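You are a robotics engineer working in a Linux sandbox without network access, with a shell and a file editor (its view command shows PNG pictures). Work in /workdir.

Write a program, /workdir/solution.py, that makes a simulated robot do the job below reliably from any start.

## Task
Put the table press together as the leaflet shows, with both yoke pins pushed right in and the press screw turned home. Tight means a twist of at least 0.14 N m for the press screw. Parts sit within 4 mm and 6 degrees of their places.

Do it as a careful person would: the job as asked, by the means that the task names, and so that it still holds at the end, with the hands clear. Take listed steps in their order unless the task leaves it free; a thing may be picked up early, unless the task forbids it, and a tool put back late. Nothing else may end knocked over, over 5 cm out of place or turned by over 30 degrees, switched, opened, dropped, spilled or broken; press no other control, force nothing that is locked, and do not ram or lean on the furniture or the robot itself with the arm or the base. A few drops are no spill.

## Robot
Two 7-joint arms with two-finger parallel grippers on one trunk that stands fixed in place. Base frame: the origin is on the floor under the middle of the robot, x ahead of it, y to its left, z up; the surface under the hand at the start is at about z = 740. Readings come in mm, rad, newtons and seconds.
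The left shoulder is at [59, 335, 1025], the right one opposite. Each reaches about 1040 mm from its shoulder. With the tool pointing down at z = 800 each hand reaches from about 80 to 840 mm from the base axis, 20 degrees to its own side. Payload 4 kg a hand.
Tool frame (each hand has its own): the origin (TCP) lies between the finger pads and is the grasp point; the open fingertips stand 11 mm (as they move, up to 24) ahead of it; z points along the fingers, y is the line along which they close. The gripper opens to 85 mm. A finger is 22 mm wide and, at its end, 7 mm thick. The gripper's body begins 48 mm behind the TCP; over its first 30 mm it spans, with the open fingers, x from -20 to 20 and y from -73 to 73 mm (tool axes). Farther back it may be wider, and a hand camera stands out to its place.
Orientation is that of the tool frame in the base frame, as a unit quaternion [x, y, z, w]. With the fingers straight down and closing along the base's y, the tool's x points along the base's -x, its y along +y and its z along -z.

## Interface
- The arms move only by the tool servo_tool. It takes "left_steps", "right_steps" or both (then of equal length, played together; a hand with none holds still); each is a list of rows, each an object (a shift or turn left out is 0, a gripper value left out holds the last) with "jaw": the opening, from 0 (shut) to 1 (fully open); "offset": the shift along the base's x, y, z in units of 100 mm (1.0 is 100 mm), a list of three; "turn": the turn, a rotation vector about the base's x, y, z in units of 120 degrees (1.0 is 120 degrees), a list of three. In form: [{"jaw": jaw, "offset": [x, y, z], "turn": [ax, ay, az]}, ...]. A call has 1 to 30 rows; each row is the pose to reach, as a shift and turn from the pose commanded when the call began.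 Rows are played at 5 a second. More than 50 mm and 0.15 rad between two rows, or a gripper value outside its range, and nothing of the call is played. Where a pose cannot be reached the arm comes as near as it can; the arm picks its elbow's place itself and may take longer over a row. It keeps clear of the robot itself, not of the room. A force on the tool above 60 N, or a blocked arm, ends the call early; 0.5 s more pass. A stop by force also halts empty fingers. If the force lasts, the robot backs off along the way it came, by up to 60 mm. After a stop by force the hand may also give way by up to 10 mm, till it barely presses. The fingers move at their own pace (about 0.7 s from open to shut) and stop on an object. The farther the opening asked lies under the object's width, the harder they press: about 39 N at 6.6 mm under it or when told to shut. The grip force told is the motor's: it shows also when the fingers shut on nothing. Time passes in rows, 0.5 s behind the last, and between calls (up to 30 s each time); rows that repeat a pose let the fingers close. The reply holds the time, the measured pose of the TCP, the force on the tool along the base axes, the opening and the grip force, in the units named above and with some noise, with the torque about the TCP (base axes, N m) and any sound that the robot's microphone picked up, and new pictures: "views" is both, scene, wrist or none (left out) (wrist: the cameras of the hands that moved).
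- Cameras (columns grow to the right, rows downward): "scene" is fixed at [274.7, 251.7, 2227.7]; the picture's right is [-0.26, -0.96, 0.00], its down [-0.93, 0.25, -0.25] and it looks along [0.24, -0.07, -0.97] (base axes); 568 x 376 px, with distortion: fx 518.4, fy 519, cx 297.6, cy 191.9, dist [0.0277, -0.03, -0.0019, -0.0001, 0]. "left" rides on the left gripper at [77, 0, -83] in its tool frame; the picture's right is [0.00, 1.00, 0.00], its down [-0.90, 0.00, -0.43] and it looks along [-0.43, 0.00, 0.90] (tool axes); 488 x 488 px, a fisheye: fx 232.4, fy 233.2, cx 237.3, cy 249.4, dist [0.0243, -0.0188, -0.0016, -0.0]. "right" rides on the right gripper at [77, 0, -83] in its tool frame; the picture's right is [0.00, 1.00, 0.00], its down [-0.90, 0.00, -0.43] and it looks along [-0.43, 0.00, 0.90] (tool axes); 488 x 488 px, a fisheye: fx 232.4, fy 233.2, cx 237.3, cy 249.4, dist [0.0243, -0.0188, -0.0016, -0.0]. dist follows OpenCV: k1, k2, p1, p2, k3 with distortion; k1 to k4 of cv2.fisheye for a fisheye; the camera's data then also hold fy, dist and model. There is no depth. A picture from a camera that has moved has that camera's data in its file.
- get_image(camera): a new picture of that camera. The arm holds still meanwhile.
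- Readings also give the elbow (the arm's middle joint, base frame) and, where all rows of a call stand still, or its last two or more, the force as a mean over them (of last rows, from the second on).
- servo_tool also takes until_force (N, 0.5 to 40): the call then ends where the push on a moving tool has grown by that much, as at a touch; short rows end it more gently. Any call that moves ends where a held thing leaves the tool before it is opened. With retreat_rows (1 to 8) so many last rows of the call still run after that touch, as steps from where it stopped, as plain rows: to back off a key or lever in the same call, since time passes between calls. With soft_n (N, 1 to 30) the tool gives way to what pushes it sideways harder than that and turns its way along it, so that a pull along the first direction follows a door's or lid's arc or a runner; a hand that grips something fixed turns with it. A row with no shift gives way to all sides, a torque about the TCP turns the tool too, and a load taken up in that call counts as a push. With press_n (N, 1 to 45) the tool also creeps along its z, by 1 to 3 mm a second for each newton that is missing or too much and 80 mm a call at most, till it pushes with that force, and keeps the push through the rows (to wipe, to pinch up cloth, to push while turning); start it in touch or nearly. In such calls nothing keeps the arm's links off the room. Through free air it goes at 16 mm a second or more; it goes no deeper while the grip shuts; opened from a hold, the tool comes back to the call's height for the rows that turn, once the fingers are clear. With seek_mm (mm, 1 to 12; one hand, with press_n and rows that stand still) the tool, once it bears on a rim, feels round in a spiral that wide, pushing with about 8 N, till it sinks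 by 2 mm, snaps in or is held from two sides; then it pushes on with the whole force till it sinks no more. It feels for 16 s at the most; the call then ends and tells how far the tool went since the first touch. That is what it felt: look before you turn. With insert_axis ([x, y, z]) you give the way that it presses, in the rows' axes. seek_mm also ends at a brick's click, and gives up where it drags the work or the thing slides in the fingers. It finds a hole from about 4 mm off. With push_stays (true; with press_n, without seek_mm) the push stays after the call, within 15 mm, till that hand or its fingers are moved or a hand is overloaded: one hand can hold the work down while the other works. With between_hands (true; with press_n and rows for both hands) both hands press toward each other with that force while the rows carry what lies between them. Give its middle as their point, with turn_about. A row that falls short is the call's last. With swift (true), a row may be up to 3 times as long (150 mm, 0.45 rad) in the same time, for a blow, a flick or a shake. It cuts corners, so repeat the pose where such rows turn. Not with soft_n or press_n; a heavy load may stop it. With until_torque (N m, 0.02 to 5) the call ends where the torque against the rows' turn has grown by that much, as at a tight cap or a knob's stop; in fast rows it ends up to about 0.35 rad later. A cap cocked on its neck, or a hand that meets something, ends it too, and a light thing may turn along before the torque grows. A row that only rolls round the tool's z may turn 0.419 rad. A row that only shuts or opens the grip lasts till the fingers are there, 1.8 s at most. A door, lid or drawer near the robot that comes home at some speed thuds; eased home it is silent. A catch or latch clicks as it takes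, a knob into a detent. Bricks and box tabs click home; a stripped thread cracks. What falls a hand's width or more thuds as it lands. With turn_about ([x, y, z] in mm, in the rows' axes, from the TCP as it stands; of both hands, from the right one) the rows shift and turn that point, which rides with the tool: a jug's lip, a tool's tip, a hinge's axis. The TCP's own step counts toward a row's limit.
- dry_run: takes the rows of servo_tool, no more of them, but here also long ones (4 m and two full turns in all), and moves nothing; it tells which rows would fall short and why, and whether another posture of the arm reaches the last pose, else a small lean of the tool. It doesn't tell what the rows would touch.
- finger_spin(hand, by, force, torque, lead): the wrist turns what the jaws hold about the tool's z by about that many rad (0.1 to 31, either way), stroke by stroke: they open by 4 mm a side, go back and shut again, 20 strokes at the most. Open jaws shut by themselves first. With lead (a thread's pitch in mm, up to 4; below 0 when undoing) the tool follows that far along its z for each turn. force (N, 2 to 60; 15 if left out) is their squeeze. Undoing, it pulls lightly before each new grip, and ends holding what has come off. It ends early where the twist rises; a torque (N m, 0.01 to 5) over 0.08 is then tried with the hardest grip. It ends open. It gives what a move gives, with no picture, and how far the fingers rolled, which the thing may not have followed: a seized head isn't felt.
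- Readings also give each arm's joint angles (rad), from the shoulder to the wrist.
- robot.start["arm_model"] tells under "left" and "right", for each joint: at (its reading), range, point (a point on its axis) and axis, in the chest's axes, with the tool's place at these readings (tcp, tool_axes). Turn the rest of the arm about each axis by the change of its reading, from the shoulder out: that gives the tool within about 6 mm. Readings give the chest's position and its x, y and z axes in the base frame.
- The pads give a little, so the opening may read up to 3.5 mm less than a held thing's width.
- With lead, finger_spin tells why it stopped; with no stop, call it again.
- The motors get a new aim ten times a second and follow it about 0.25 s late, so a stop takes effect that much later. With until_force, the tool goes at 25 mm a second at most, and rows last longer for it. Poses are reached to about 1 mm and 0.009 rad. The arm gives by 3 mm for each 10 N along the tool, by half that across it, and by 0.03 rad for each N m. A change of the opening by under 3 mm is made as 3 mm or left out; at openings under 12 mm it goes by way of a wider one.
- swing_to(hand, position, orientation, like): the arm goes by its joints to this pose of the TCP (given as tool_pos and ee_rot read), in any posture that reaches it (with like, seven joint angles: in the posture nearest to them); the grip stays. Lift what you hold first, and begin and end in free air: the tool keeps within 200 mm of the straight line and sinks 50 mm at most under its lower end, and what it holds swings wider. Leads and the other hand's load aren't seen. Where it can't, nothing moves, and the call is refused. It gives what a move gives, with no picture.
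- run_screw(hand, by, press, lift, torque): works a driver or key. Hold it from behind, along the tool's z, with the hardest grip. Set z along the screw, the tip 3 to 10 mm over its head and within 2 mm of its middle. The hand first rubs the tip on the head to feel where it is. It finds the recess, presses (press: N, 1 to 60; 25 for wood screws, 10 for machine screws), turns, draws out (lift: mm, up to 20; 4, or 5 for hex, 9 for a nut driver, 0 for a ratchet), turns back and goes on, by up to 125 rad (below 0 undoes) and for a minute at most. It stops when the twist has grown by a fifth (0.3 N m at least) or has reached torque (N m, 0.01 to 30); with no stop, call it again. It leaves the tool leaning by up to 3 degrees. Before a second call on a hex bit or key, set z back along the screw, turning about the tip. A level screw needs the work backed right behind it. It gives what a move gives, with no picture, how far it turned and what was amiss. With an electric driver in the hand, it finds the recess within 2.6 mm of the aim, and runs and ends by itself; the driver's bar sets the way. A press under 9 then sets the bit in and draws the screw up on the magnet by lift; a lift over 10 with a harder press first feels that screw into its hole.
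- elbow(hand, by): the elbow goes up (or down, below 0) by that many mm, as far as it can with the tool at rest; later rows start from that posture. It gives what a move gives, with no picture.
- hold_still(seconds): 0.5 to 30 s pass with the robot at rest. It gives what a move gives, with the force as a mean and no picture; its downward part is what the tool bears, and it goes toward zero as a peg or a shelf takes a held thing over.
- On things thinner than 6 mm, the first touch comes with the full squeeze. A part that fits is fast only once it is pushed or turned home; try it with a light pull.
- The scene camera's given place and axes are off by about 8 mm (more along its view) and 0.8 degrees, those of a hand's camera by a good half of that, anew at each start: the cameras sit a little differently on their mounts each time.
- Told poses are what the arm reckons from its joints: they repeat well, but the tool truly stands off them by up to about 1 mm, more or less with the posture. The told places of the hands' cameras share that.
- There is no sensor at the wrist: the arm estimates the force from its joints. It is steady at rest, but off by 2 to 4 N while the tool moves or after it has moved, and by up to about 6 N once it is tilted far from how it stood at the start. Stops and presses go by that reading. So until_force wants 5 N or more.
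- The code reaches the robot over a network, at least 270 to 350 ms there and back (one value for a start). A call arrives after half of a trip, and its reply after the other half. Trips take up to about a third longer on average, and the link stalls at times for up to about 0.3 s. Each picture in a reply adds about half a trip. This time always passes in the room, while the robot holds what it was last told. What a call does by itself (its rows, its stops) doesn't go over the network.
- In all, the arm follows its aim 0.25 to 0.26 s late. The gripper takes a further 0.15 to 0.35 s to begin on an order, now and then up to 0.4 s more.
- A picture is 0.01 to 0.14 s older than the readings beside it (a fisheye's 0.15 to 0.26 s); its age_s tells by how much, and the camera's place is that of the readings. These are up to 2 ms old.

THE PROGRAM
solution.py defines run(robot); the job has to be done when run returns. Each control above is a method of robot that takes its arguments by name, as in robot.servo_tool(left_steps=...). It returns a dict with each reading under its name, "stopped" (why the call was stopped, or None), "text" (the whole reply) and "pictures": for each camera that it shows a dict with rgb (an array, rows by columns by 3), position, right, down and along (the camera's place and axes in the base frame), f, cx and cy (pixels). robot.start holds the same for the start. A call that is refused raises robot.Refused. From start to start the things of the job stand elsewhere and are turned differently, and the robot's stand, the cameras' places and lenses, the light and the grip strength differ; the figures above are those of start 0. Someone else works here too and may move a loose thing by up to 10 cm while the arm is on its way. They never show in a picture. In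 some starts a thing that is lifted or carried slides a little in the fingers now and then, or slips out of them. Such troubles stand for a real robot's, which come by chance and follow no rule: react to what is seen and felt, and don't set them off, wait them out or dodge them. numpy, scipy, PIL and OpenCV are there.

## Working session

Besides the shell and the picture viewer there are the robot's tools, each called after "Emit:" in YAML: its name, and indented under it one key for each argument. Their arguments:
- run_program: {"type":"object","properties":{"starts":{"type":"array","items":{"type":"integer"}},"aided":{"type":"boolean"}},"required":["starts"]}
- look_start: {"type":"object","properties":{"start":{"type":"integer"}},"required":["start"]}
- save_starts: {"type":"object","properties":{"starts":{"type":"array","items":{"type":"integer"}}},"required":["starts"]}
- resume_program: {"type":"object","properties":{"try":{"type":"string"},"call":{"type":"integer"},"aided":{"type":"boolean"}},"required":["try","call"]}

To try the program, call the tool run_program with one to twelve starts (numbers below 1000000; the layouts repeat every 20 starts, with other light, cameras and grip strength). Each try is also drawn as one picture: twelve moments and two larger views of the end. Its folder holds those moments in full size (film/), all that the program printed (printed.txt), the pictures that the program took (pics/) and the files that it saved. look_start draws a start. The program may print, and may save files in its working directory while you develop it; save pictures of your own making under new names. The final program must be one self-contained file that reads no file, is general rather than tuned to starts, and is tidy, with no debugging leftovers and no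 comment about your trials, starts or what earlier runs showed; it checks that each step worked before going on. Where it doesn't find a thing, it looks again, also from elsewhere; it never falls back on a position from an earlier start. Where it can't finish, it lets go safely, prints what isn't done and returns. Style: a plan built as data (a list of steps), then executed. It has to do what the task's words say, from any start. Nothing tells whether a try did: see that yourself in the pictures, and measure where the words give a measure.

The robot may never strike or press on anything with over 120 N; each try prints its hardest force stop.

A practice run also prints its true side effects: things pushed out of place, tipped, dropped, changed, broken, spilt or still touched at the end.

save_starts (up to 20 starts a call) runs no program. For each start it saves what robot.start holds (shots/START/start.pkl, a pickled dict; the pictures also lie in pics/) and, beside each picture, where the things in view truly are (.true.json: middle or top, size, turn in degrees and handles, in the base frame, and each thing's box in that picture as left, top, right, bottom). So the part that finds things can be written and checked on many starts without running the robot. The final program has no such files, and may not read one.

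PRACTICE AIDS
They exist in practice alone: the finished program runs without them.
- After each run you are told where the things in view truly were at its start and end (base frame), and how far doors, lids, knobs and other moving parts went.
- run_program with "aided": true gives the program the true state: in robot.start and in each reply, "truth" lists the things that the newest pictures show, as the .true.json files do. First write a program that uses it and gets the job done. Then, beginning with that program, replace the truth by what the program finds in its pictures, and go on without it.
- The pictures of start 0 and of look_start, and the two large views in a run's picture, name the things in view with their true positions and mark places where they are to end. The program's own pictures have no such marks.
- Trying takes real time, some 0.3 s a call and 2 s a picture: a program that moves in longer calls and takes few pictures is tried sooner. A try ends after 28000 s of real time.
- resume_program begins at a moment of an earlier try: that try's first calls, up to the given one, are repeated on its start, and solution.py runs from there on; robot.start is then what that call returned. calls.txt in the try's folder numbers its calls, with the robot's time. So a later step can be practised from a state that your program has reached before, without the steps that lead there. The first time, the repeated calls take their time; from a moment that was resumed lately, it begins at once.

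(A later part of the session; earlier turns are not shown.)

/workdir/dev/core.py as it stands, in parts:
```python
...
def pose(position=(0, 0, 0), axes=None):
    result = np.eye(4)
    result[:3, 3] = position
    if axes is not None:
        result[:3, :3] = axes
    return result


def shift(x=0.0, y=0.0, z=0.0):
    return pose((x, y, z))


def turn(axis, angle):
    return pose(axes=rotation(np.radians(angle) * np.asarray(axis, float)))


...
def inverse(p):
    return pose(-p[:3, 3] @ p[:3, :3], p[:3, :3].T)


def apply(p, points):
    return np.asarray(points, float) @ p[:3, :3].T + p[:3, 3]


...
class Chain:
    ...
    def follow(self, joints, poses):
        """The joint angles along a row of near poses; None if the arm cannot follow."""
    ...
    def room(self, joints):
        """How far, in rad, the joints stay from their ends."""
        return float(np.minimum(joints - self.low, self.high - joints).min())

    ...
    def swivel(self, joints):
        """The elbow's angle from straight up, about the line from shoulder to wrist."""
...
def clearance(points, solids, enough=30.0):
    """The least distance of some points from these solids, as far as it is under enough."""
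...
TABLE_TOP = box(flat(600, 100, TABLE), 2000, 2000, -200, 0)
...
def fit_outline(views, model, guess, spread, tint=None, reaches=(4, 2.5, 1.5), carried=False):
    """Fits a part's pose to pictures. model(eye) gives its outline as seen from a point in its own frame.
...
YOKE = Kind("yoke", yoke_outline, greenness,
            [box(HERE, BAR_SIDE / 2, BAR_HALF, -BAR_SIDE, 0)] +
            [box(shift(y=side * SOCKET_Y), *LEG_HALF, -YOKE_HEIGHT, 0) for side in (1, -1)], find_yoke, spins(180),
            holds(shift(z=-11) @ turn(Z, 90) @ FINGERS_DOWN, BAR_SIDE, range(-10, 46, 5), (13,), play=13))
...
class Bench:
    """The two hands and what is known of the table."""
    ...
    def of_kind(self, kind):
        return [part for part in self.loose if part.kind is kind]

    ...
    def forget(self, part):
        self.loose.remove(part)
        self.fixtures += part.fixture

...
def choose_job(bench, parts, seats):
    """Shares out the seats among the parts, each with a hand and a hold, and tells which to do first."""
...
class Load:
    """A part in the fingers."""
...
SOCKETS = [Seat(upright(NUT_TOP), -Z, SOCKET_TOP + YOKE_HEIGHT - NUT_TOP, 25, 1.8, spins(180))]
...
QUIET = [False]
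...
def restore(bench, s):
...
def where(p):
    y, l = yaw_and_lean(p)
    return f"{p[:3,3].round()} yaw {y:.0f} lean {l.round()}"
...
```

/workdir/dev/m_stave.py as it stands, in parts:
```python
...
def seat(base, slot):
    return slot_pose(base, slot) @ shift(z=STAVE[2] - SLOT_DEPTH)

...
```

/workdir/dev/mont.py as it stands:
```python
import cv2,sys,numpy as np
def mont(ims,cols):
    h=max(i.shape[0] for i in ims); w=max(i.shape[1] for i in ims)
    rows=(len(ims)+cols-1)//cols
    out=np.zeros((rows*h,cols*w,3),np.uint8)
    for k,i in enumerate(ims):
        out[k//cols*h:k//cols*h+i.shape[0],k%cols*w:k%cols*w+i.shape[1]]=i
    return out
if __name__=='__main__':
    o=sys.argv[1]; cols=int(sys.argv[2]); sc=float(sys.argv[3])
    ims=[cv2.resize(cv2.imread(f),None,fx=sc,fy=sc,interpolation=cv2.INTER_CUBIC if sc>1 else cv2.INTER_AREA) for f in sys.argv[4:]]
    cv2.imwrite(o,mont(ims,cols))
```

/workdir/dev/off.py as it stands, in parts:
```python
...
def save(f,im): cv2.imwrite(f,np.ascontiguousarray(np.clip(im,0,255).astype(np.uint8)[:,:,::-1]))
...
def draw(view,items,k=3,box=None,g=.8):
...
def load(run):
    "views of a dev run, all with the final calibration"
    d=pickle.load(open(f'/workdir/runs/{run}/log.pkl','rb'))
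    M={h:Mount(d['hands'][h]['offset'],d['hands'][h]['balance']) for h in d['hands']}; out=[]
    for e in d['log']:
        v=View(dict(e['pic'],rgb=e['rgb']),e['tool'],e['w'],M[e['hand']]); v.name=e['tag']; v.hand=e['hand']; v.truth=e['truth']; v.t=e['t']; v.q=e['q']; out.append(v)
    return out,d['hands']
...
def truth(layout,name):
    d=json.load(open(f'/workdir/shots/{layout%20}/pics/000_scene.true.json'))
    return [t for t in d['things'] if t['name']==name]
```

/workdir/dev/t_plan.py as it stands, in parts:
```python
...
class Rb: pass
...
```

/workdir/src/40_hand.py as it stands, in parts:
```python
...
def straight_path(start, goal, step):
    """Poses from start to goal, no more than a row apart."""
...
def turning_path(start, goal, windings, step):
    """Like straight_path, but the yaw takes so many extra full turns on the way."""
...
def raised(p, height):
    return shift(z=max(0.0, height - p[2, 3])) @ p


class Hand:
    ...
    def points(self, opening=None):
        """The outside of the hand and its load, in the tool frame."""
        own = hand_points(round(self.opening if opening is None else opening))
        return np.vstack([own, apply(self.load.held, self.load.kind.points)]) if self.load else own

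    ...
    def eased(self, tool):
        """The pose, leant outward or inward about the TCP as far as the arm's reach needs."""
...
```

```bash
cd /workdir && grep -v "found stave" runs/019_start54/trace.txt | cut -c1-260 | awk '/stand the yoke/{f=1} f' | awk '/peck/{n++; if(n%9>1) next} {print}' | cut -c1-200 | head -120; tail -4 runs/019_start54/trace.txt
```

```text
STEP stand the yoke in its sockets 117 call 40
JOB yoke right 1 cost 31 w 22.0 take [ 612. -374.  922.] yaw 172 lean [ 5. -1.] put [590.  68. 947.] yaw -90 lean [-0.  5.]
  pre #17 1.00 99 [-0.1  0.6  0. ] [ 0.   0.  -0.1]
  at [-0.09  0.2   0.18] [ 1.9 -0.9  0.4]
  held #18 0.83 57 [-0.1  0.9 -0.1] [-0.2 -0.  -0.1]
  peck 0 [0. 0.] 8.4 then 31.7/31.600000000000023 [ 1.1 -2.3  2.8] [ 0.09  0.53 -0.09]
  placed #19 0.91 88 [-0.4  0.1 -0.3] [-0.  -0.2  0.1]
STEP put the press screw into the nut 153 call 57
     screw 0.52/0.57 [ 745. -106.  746.] 0.24/0.43 [657. -80. 746.] 0.27/0.36 [ 657. -217.  746.]
  found press screw [ 745. -106.  746.] [0.66 0.74 0.16]
JOB press screw right 1 cost 138 w 26.0 take [769. -71. 773.] yaw -133 lean [16. -2.] put [573.  81. 971.] yaw 145 lean [ 74. -51.]
  pre #23 0.57 91 [-1.2  0.   0.6] [0.2 1.4 0.2]
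  at [-0.9   0.34 -0.18] [1.5 3.1 1. ]
   SWING right 1126 [769. -71. 791.] yaw -132 lean [16. -2.] to [ 572.   82. 1018.] yaw 145 lean [ 74. -51.]
TROUBLE put the press screw into the nut it found no way there; nothing moved
STEP put the press screw into the nut 200 call 79
     screw 0.49/0.62 [ 747. -108.  746.] 0.27/0.37 [ 657. -218.  746.] 0.25/0.37 [678.  -7. 744.]U
  found press screw [ 747. -108.  746.] [0.65 0.75 0.16]
JOB press screw right 1 cost 138 w 26.0 take [771. -73. 773.] yaw -132 lean [16. -2.] put [573.  81. 971.] yaw 145 lean [ 74. -51.]
  pre #27 0.57 91 [-0.5 -0.   0.6] [0.  0.3 0. ]
  at [ 0.26  0.35 -0.2 ] [1.2 3.6 0.4]
   SWING right 1126 [772. -73. 791.] yaw -132 lean [16. -2.] to [ 573.   81. 1018.] yaw 145 lean [ 74. -51.]
  held #28 0.55 79 [ 0.5  1.5 -3.1] [ 4.6 -1.6  0. ]
  peck 6 [-1.3  0. ] 3.2
  peck 7 [-1.95 -1.13] 3.1
  peck 15 [2.6 0. ] 3.4
  peck 16 [1.3  2.25] 3.6
  held #29 0.63 91 [ 0.7  0.9 -0.4] [ 1.6 -0.8  0.1]
  peck 5 [-0.65  1.13] 4.0
  peck 6 [-1.3  0. ] 3.7
  peck 14 [ 1.3  -2.25] 3.7
  peck 15 [2.6 0. ] 3.9
  peck 23 [ 2.6  -2.25] 3.6
  peck 24 [ 3.25 -1.13] 3.9
  peck 32 [ 1.95 -3.38] 3.9
  peck 33 [3.9 0. ] 4.0
TROUBLE put the press screw into the nut the press screw does not go into its place
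STEP put the press screw into the nut 518 call 277
     screw 0.53/0.57 [ 749. -104.  746.] 0.24/0.42 [665. -93. 740.]U 0.28/0.32 [ 657. -218.  746.]
  found press screw [ 749. -104.  746.] [0.67 0.73 0.16]
JOB press screw right 1 cost 140 w 26.0 take [772. -69. 773.] yaw -134 lean [20. -6.] put [573.  81. 971.] yaw 145 lean [ 74. -51.]
  pre #33 0.52 83 [-0.9 -0.1  0.8] [-0.  -0.1 -0. ]
  at [-0.74 -0.32  0.41] [ 2.8  2.3 -0.1]
  held #34 0.52 74 [ 0.   0.1 -3.8] [ 1.5 -0.7 -0.1]
  peck 3 [1.3 0. ] 3.5
  peck 4 [0.65 1.13] 3.5
  peck 12 [-1.95  1.13] 3.3
  peck 13 [-1.3  -2.25] 3.2
  held #35 0.59 84 [ 0.5  1.1 -0.4] [ 1.6 -0.9 -0. ]
  peck 2 [ 0.65 -1.13] 3.8
  peck 3 [1.3 0. ] 3.8
  peck 11 [0.   2.25] 4.1
  peck 12 [-1.95  1.13] 3.6
  peck 20 [-2.6  -2.25] 3.5
  peck 21 [-0.65 -3.38] 3.8
  peck 29 [-2.6   2.25] 3.9
  peck 30 [-3.25  1.13] 3.7
TROUBLE put the press screw into the nut the press screw does not go into its place
STEP put the press screw into the nut 823 call 473
     screw 0.49/0.57 [ 752. -101.  746.] 0.25/0.40 [677.  -4. 745.]U 0.25/0.38 [693.  35. 742.]U
  found press screw [ 752. -101.  746.] [0.68 0.71 0.16]
JOB press screw right 1 cost 216 w 11.0 take [775. -32. 770.] yaw -45 lean [15. -1.] put [575. 100. 994.] yaw -100 lean [ 89. -15.]
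  pre #39 0.51 66 [-4.  -0.1 -0. ] [-0.   1.   0.2]
  at [-0.23 -0.67 -0.05] [1.6 1.6 0.6]
  held #40 0.78 14 [-1.   0.2 -0.1] [-0.  -0.   0.4]
  peck 0 [0. 0.] 2.0
  peck 1 [-0.65 -1.13] 1.9
  peck 9 [ 1.95 -1.13] 1.9
  peck 10 [1.95 1.13] 2.8
  peck 18 [-2.6  0. ] 2.1
  held #41 0.88 15 [-0.2 -0.  -0. ] [-0.   0.   0.5]
  peck 0 [0. 0.] 2.0
  peck 8 [ 0.   -2.25] 1.9
  peck 9 [ 1.95 -1.13] 2.0
  peck 17 [-1.3   2.25] 2.2
  peck 18 [-2.6  0. ] 2.0
  peck 26 [2.6  2.25] 2.5
  peck 27 [0.65 3.38] 2.7
  peck 35 [-1.95  3.38] 2.3
  peck 36 [-3.9  0. ] 2.1
TROUBLE put the press screw into the nut the press screw does not go into its place
STEP put the press screw into the nut 1130 call 670
     screw 0.51/0.59 [ 756. -104.  746.] 0.27/0.36 [690.  38. 744.]U 0.23/0.42 [ 703. -183.  745.]U
  found press screw [ 756. -104.  746.] [0.63 0.76 0.16]
JOB press screw right 1 cost 133 w 26.0 take [780. -68. 771.] yaw -131 lean [16. -1.] put [575.  79. 971.] yaw 145 lean [ 74. -51.]
  pre #45 0.49 78 [-0.2 -0.2  1.5] [0.  0.1 0. ]
  at [-0.27 -0.33  0.52] [ 1.7  0.6 -1.4]
  held #46 0.59 80 [ 0.3  1.9 -3.3] [ 4.8 -1.3 -0. ]
  peck 6 [-1.3  0. ] 3.1
  peck 7 [-1.95 -1.13] 3.0
  peck 15 [2.6 0. ] 3.5
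  peck 16 [1.3  2.25] 3.4
  held #47 0.65 93 [ 0.2 -0.4 -0.8] [ 1.2 -0.7  0.1]
  peck 5 [-0.65  1.13] 3.8
  peck 6 [-1.3  0. ] 4.1
  peck 14 [ 1.3  -2.25] 3.9
  peck 15 [2.6 0. ] 3.8
  peck 23 [ 2.6  -2.25] 3.8
  peck 24 [ 3.25 -1.13] 3.7
  peck 32 [ 1.95 -3.38] 3.8
  peck 33 [3.9 0. ] 3.7
  placed #48 0.59 45 [-2.   1.4 -2.8] [-0.4 -0.6  0. ]
STEP turn the press screw home 1412 call 855
  stroke 0 26.0 [591.  70. 985.] yaw 76 lean [-0. -0.] now 0.05 [0.  2.7 4.1] 1.105 None
  grip 72.0
  grip 72.0
  grip 72.0
  grip 72.0
  grip 72.0
  grip 72.0
  grip 72.0
  grip 72.0
  grip 72.0
  grip 72.0
  grip 72.0
  grip 72.0
  grip 72.0
  grip 72.0
  grip 72.0
  grip 72.0
grip 26.0 36.5
2:0.33/26 5:0.31/26 7:0.26/26 9:0.27/26 12:0.32/26 14:0.42/26 17:0.46/26 19:0.40/26 22:0.45/26 25:0.31/26 27:0.29/26 29:0.56/26 31:0.78/26 33:1.38/27 34:1.94/28 36:2.13/29 38:2.34/31 41:2.49/33 43:2.78/34 45:3.05/36
open 0.020000000000000004
END real 2373 cpu 36
```

View /workdir/runs/019_start47/film.png

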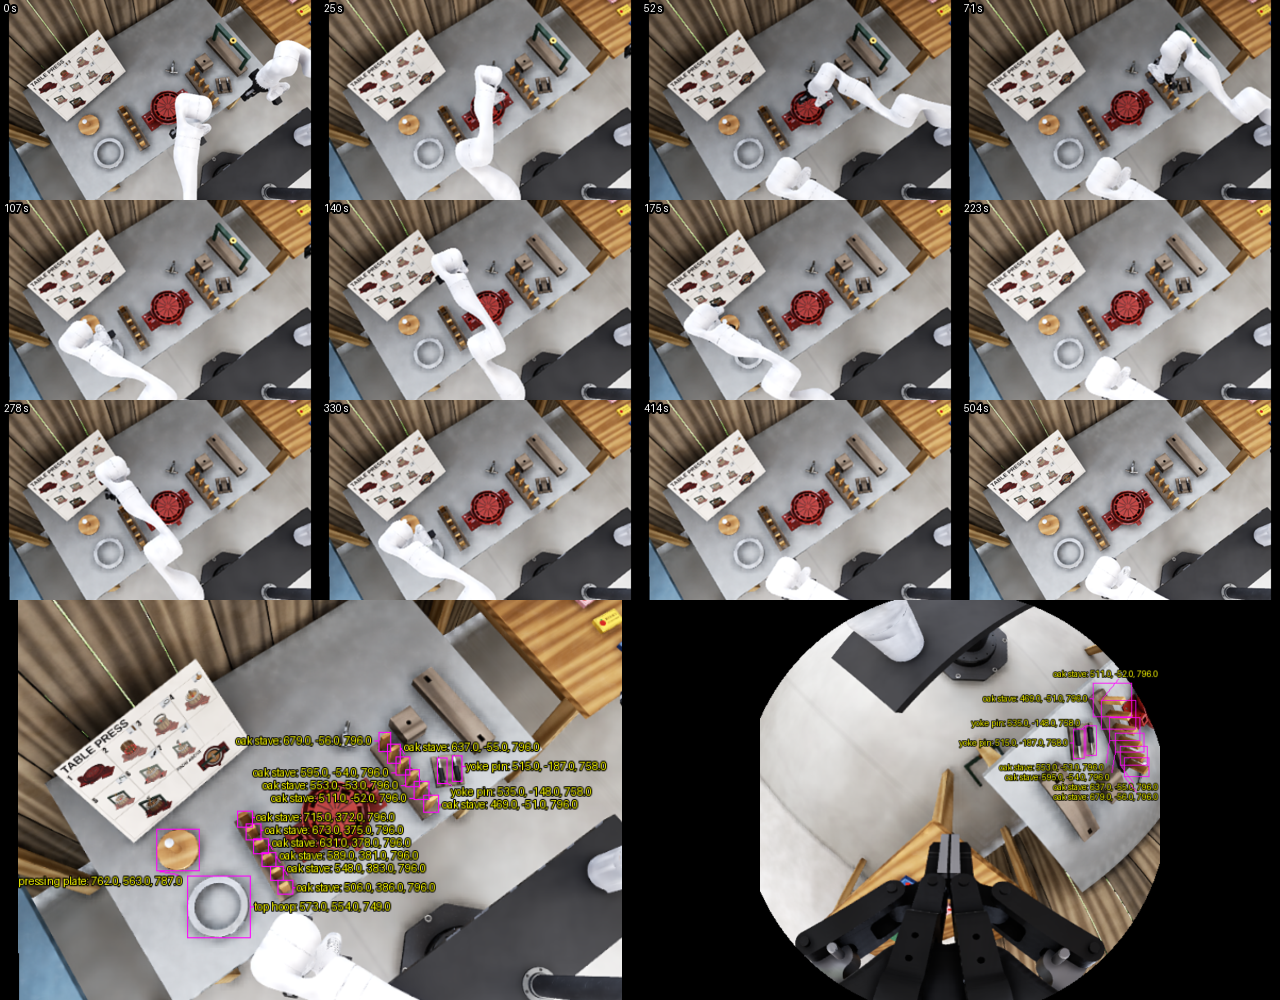

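```bash
cd /workdir && cat > /tmp/a.py <<'E'
import sys; sys.path.insert(0,'/workdir/dev')
from off import *
vs,H=load('019_start54')
print([(i,v.name) for i,v in enumerate(vs)][19:56])
g=vs[23].truth['pre'][1]
print(g)
for spread in [(3,3,3,10,10,10)]:
    p=g
    for k in range(3):
        f=fit_outline(vs[20:24],screw_outline,p,spread); p=f.pose
        print(f.share,f.count,p[:3,3],'axis',p[:3,2],'bar',p[:3,0])
ims=[draw(vs[23],[(g,screw_outline)],4,130),draw(vs[21],[(p,screw_outline)],6,87)[:520,:520],draw(vs[28],[(vs[28].tool@vs[28].truth['held'][1],screw_outline)],3,174)[:520,:520],
 draw(vs[29],[(vs[29].tool@vs[29].truth['held'][1],screw_outline)],3,174)[:520,:520]]
ims+=[cv2.resize(vs[i].rgb,(520,520)).astype(np.uint8) for i in (48,52)]
save('v/a.png',mont(ims,3))
E
python3 /tmp/a.py
```

```text
[(19, 'placed yoke'), (20, 'around screw'), (21, 'around screw'), (22, 'around screw'), (23, 'pre press screw'), (24, 'around screw'), (25, 'around screw'), (26, 'around screw'), (27, 'pre press screw'), (28, 'held press screw'), (29, 'held press screw'), (30, 'around screw'), (31, 'around screw'), (32, 'around screw'), (33, 'pre press screw'), (34, 'held press screw'), (35, 'held press screw'), (36, 'around screw'), (37, 'around screw'), (38, 'around screw'), (39, 'pre press screw'), (40, 'held press screw'), (41, 'held press screw'), (42, 'around screw'), (43, 'around screw'), (44, 'around screw'), (45, 'pre press screw'), (46, 'held press screw'), (47, 'held press screw'), (48, 'placed press screw'), (49, 'turn'), (50, 'turn'), (51, 'turn'), (52, 'turn'), (53, 'turn'), (54, 'turn'), (55, 'turn')]
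[[  -0.77   -0.02    0.64  746.25]
 [   0.63   -0.2     0.75 -106.23]
 [   0.11    0.98    0.16  745.58]
 [   0.      0.      0.      1.  ]]
0.6225854383358098 419 [ 745.5 -107.1  750.3] axis [0.64 0.76 0.07] bar [-0.76  0.63  0.12]
0.6133333333333333 414 [ 745.52 -107.03  750.79] axis [0.64 0.76 0.06] bar [-0.76  0.63  0.14]
0.6192592592592593 418 [ 745.52 -106.99  750.84] axis [0.64 0.76 0.06] bar [-0.76  0.63  0.14]
```

View /workdir/v/a.png

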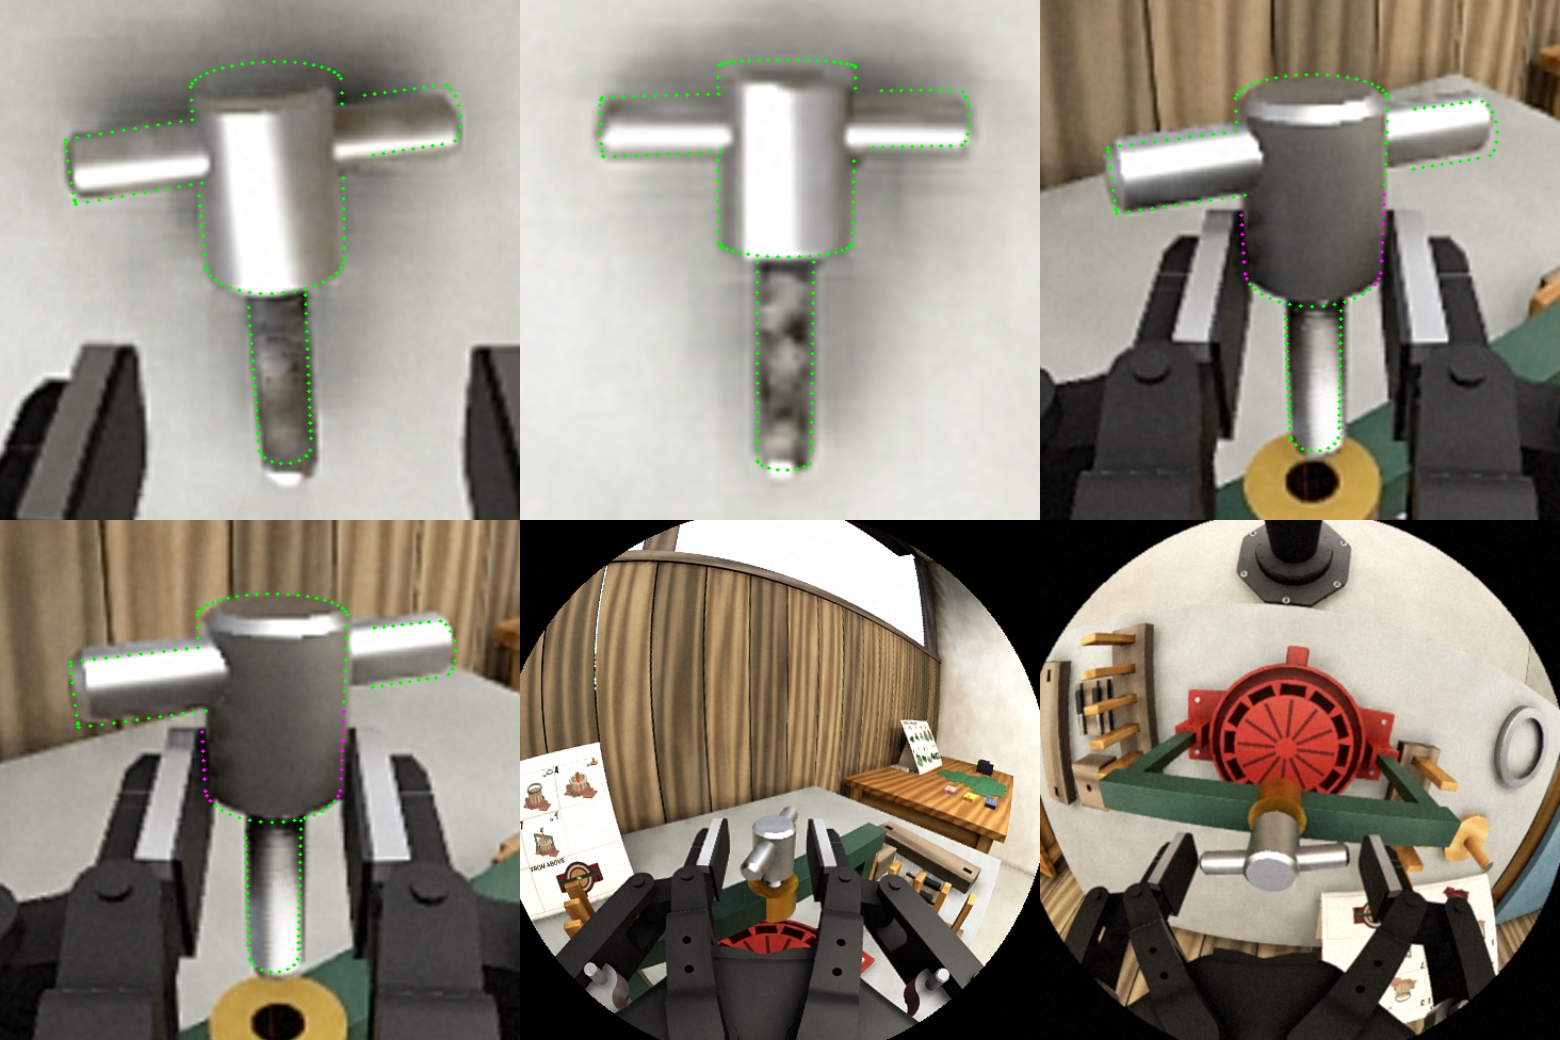

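```bash
cd /workdir && cat > /tmp/a.py <<'E'
import sys; sys.path.insert(0,'/workdir/dev')
from off import *
vs,H=load('019_start54')
for i in range(49,62): print(i,where(vs[i].tool),vs[i].w,round(vs[i].t))
for a in (20,24,30,36,42):
    g=vs[a+3].truth['pre'][1]
    for inc in (0,9.4):
        p=g@shift(z=45.5)@turn(X,9.4-inc)@shift(z=-45.5)
        for k in range(3):
            f=fit_outline(vs[a:a+4],screw_outline,p,(3,3,3,10,10,10),reaches=(2.5,1.5)); p=f.pose
        print(a,inc,round(f.share,2),p[:3,3],'hub',apply(p,(0,0,60)),'axis',p[:3,2],'bar',p[:3,0])
save('v/a.png',mont([cv2.resize(vs[i].rgb[150:420,110:380],(390,390)).astype(np.uint8) for i in range(49,57)],4))
E
python3 /tmp/a.py; grep -v "grip 72" runs/019_start54/trace.txt | tail -32 | cut -c1-150
```

```text
  peck 32 [ 1.95 -3.38] 3.8
  peck 33 [3.9 0. ] 3.7
  peck 34 [1.95 3.38] 8.2 then 26.4/22 [-0.3  4.  -0.2] [-0.42 -4.69 -4.27]
  placed #48 0.59 45 [-2.   1.4 -2.8] [-0.4 -0.6  0. ]
STEP turn the press screw home 1412 call 855
  stroke 0 26.0 [591.  70. 985.] yaw 76 lean [-0. -0.] now 0.05 [0.  2.7 4.1] 1.105 None
TROUBLE turn the press screw home the screw does not come tight
STEP turn the press screw home 1739 call 1074
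   SWING left 1145 [583.  70. 984.] yaw 8 lean [ 1. -1.] to [ 590.   70. 1040.] yaw -105 lean [-0. -0.]
  stroke 0 25.6 [590.  70. 985.] yaw 75 lean [-0. -0.] now -0.03 [2.5 5.1 2.6] 1.168 None
  stroke 1 25.6 [590.  70. 984.] yaw 76 lean [0. 0.] now 0.11 [-1.1 -0.7  2.5] 1.175 None
  stroke 2 25.6 [590.  71. 984.] yaw 176 lean [-0. -0.] now 0.08 [-0.1  0.4  2.4] -0.408 stopped in row 7 (left hand): the torque grew by the amount 
    tighten 0.07 0.11 open 0.10
  stroke 3 25.6 [590.  70. 985.] yaw -13 lean [-0.  0.] now -0.02 [1.5 2.2 3.4] 2.609 None
  stroke 4 25.6 [590.  70. 985.] yaw -14 lean [-0.  0.] now 0.02 [ 1.  -0.2  1.1] 2.627 None
  stroke 5 25.6 [590.  70. 984.] yaw -13 lean [-0.  0.] now 0.14 [-1.3  0.8  2. ] 2.63 None
  stroke 6 26.0 [589.  70. 985.] yaw -14 lean [0. 0.] now 0.06 [ 2.3 -0.9  1.3] 2.635 None
  stroke 7 26.0 [590.  70. 984.] yaw -14 lean [ 0. -0.] now 0.12 [-0.8  0.7  4.2] 2.639 None
  stroke 8 26.0 [589.  70. 984.] yaw -13 lean [-0.  0.] now 0.07 [ 0.6 -2.5  3.9] 2.635 None
  stroke 9 26.0 [590.  70. 984.] yaw -14 lean [ 0. -0.] now 0.01 [0.2 1.3 3.6] 2.644 None
  stroke 10 26.0 [590.  70. 984.] yaw -13 lean [-0. -0.] now 0.09 [ 0.8 -1.5  3.9] 2.648 None
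  stroke 11 26.0 [590.  70. 985.] yaw 117 lean [0. 0.] now -0.08 [1.4 0.2 1.4] 0.555 stopped in row 5 (left hand): the torque grew by the amount 
    tighten -0.07 0.25 open 0.08
  stroke 12 26.0 [590.  71. 986.] yaw -29 lean [ 0. -0.] now -0.11 [ 0.9 -1.6  1.4] -2.457 stopped in row 4 (left hand): the torque grew by the amount
    tighten -0.14 0.25 open 0.03
  stroke 13 25.6 [588.  72. 986.] yaw -46 lean [ 0. -0.] now -0.09 [ 0.4 -0.2  2.1] -2.147 stopped in row 5 (left hand): the torque grew by the amount
    tighten -0.10 0.46 open 0.11
STEP extra 2092 call 1244
grip 26.0 36.5
2:0.33/26 5:0.31/26 7:0.26/26 9:0.27/26 12:0.32/26 14:0.42/26 17:0.46/26 19:0.40/26 22:0.45/26 25:0.31/26 27:0.29/26 29:0.56/26 31:0.78/26 33:1.38/27 
open 0.020000000000000004
END real 2373 cpu 36Traceback (most recent call last):
  File "/tmp/a.py", line 4, in <module>
    for i in range(49,62): print(i,where(vs[i].tool),vs[i].w,round(vs[i].t))
                                                     ^^^^^^^
AttributeError: 'View' object has no attribute 'w'
```

View /workdir/v/a.png

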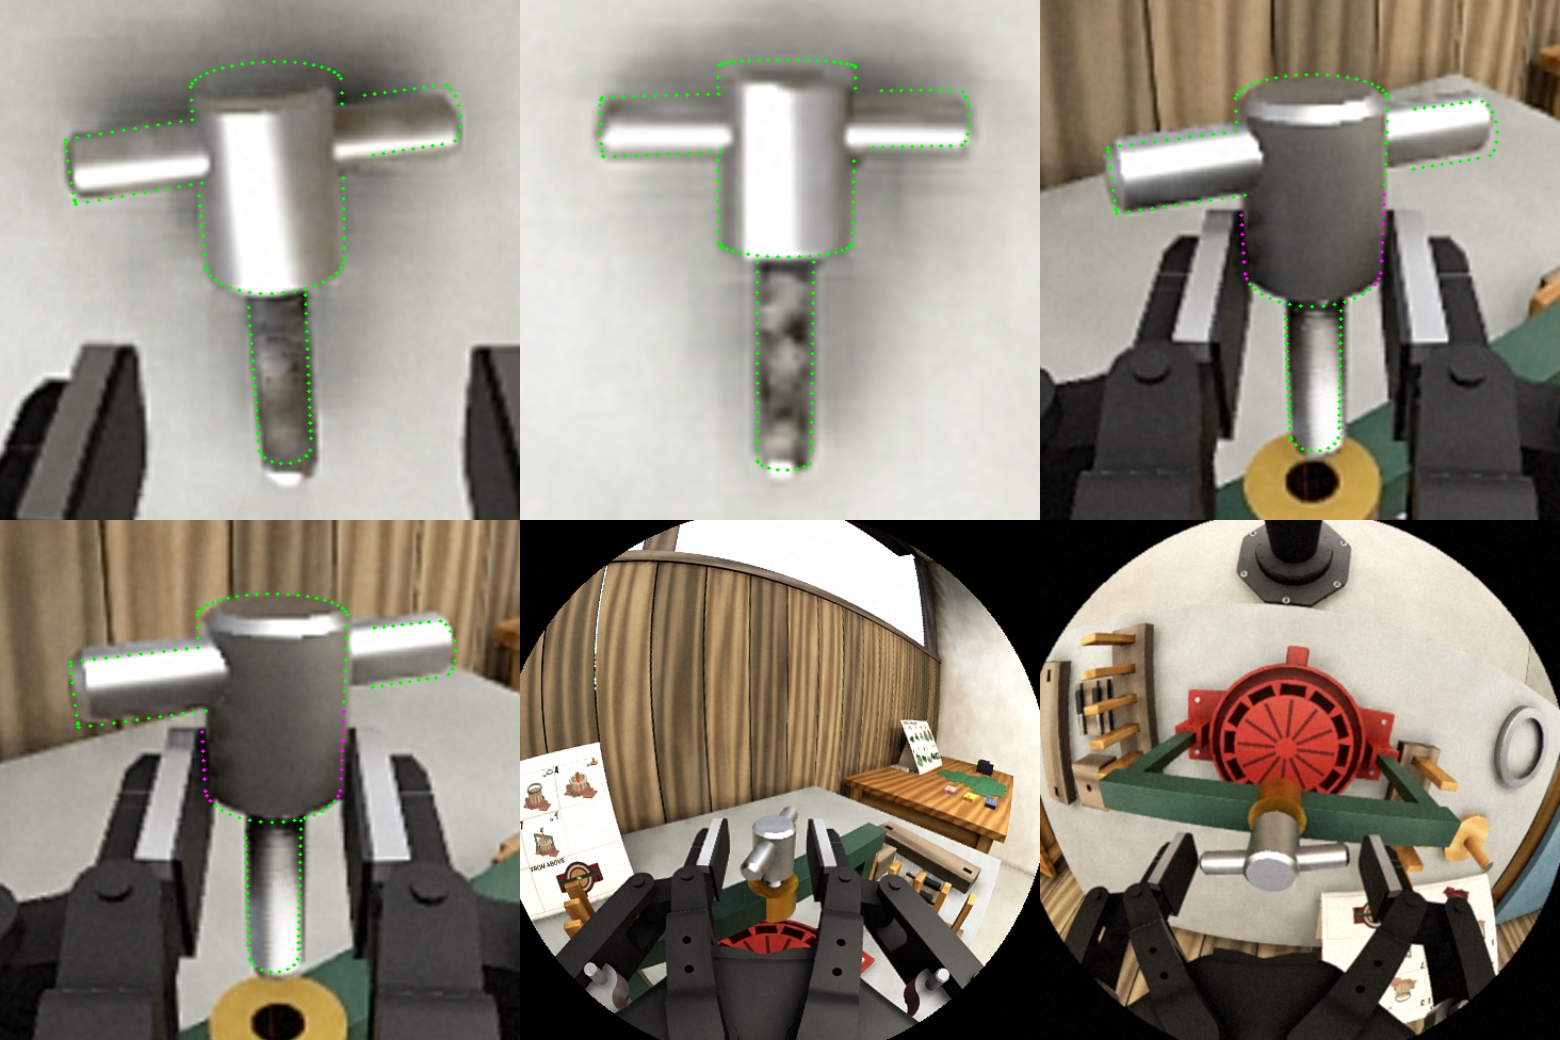

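```bash
cd /workdir && sed -i 's/vs\[i\].w,/vs[i].opening,vs[i].q.round(2),/' /tmp/a.py && python3 /tmp/a.py
```

```text
49 [ 590.   70. 1039.] yaw -105 lean [ 0. -0.] 85.3 [ 0.44  0.72 -0.04  0.84  0.03  1.59 -1.78] 1430
50 [590.  70. 986.] yaw -105 lean [0. 0.] 85.3 [ 0.44  0.73 -0.04  0.99  0.02  1.43 -1.78] 1435
51 [589.  70. 984.] yaw 6 lean [ 0. -0.] 85.3 [ 0.93  1.24  1.94  1.03 -1.46  2.05 -3.06] 1462
52 [588.  72. 984.] yaw 7 lean [ 0. -0.] 84.8 [ 0.93  1.24  1.94  1.04 -1.46  2.05 -3.06] 1472
53 [588.  72. 984.] yaw 7 lean [ 0. -0.] 84.8 [ 0.93  1.24  1.94  1.04 -1.46  2.04 -3.06] 1481
54 [587.  72. 984.] yaw 7 lean [ 0. -0.] 85.3 [ 0.94  1.24  1.94  1.05 -1.45  2.04 -3.06] 1491
55 [587.  73. 983.] yaw 8 lean [ 0. -1.] 84.8 [ 0.93  1.25  1.96  1.06 -1.47  2.05 -3.06] 1501
56 [586.  70. 984.] yaw 7 lean [ 1. -1.] 85.3 [ 0.94  1.25  1.95  1.06 -1.47  2.05 -3.06] 1511
57 [585.  70. 984.] yaw 7 lean [ 1. -1.] 84.8 [ 0.94  1.25  1.96  1.07 -1.47  2.05 -3.06] 1520
58 [584.  71. 984.] yaw 8 lean [ 1. -1.] 84.8 [ 0.94  1.25  1.96  1.08 -1.46  2.04 -3.06] 1530
59 [585.  72. 984.] yaw 8 lean [ 1. -1.] 84.8 [ 0.94  1.24  1.95  1.08 -1.46  2.05 -3.06] 1540
60 [584.  72. 984.] yaw 8 lean [ 1. -1.] 84.8 [ 0.95  1.25  1.95  1.09 -1.46  2.04 -3.06] 1550
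61 [583.  70. 984.] yaw 8 lean [ 1. -1.] 85.3 [ 0.96  1.24  1.95  1.09 -1.46  2.04 -3.06] 1560
20 0 0.62 [ 745.83 -106.38  751.98] hub [784.85 -60.82 753.45] axis [0.65 0.76 0.02] bar [-0.76  0.65  0.07]
20 9.4 0.63 [ 745.5  -106.87  750.94] hub [784.3  -61.3  755.09] axis [0.65 0.76 0.07] bar [-0.76  0.63  0.17]
24 0 0.68 [ 747.15 -108.61  751.71] hub [786.   -62.94 753.82] axis [0.65 0.76 0.04] bar [-0.75  0.63  0.18]
24 9.4 0.66 [ 747.51 -108.44  751.3 ] hub [786.16 -62.69 754.93] axis [0.64 0.76 0.06] bar [-0.76  0.63  0.12]
30 0 0.6 [ 749.48 -103.77  752.03] hub [789.8  -59.39 753.92] axis [0.67 0.74 0.03] bar [-0.73  0.67 -0.1 ]
30 9.4 0.6 [ 749.12 -104.2   750.81] hub [789.27 -59.92 756.07] axis [0.67 0.74 0.09] bar [-0.74  0.67 -0.01]
36 0 0.4 [ 754.72 -104.63  752.35] hub [795.69 -60.81 753.66] axis [0.68 0.73 0.02] bar [-0.73  0.68  0.03]
36 9.4 0.47 [ 753.43 -103.06  746.12] hub [794.35 -59.87 753.89] axis [0.68 0.72 0.13] bar [-0.73  0.68  0.06]
42 0 0.62 [ 755.85 -102.42  752.97] hub [794.8  -56.78 753.3 ] axis [0.65 0.76 0.01] bar [-0.74  0.63  0.22]
42 9.4 0.62 [ 755.42 -103.61  751.67] hub [793.7  -57.47 754.21] axis [0.64 0.77 0.04] bar [-0.76  0.62  0.16]
```

```bash
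cd /workdir && cat > /tmp/a.py <<'E'
import sys; sys.path.insert(0,'/workdir/dev')
from t_plan import *
QUIET[0]=True
run='019_start49'
vs,H=load(run); d=pickle.load(open(f'runs/{run}/log.pkl','rb'))
r=Rb(); r.start=pickle.load(open('shots/9/start.pkl','rb')); B=Bench(r); restore(B,d['points'][2]['state'])
j=choose_job(B,B.of_kind(YOKE),SOCKETS); h=j.hand
h.joints=vs[17].q; h.pose=vs[17].tool; h.opening=22
take=shift(z=33)@j.part.pose@j.take@j.hold.tool
h.joints=h.chain.follow(h.joints,straight_path(h.pose,take,20))[-1]; h.pose=take; print(h.joints,h.chain.low,h.chain.high)
B.forget(j.part); h.load=Load(YOKE,inverse(j.hold.tool),22,j,None)
goal=j.seat.out(h.base,56.6)@h.base@j.seat.home@j.put@j.hold.tool
solids=B.solids()+[TABLE_TOP]; pts=h.points()
for height in range(960,1250,25):
    top,over=(h.eased(raised(p,height)) if p[2,3]<height else p for p in (h.pose,goal))
    out=[]
    for w in (0,-1):
        a=turning_path(top,over,w,40); c=min(clearance(apply(p,pts),solids) for p in [top]+a)
        t=h.chain.follow(h.joints,straight_path(h.pose,top,40)+a+straight_path(over,goal,40))
        out.append((round(c),None if t is None else (round(h.chain.room(t),2),round(h.chain.swivel(t[-1])),t[-1][6].round(2))))
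    print(height,out)
E
OMP_NUM_THREADS=1 python3 /tmp/a.py
```

```text
[ 2.38 -0.41  2.37  1.79  0.31  1.07 -0.28] [-3.05 -2.2  -3.05  0.03 -3.05 -2.04 -3.05] [3.05 2.2  3.05 2.53 3.05 2.04 3.05]
960 [(-5, (-0.38, 45, np.float64(0.32))), (-2, (-2.39, -6, np.float64(-5.44)))]
985 [(-5, (-0.38, 45, np.float64(0.32))), (-2, (-2.41, -5, np.float64(-5.46)))]
1010 [(-5, (-0.39, 45, np.float64(0.32))), (-2, (-2.42, -3, np.float64(-5.48)))]
1035 [(12, (-0.4, 45, np.float64(0.32))), (12, (-2.45, -1, np.float64(-5.5)))]
1060 [(30, (-0.42, 45, np.float64(0.32))), (30, (-2.46, 0, np.float64(-5.52)))]
1085 [(30, (-0.45, 45, np.float64(0.32))), (30, (-2.48, 2, np.float64(-5.53)))]
1110 [(30, (-0.48, 46, np.float64(0.31))), (30, (-2.48, 2, np.float64(-5.54)))]
1135 [(30, (-0.53, 46, np.float64(0.31))), (30, (-2.49, 3, np.float64(-5.54)))]
1160 [(30, (-0.59, 46, np.float64(0.31))), (30, (-2.49, 3, np.float64(-5.54)))]
1185 [(30, (-0.57, 46, np.float64(0.31))), (30, (-2.5, 4, np.float64(-5.55)))]
1210 [(30, (-0.55, 45, np.float64(0.32))), (30, (-2.5, 4, np.float64(-5.56)))]
1235 [(30, (-0.54, 44, np.float64(0.32))), (30, (-2.5, 4, np.float64(-5.56)))]
```

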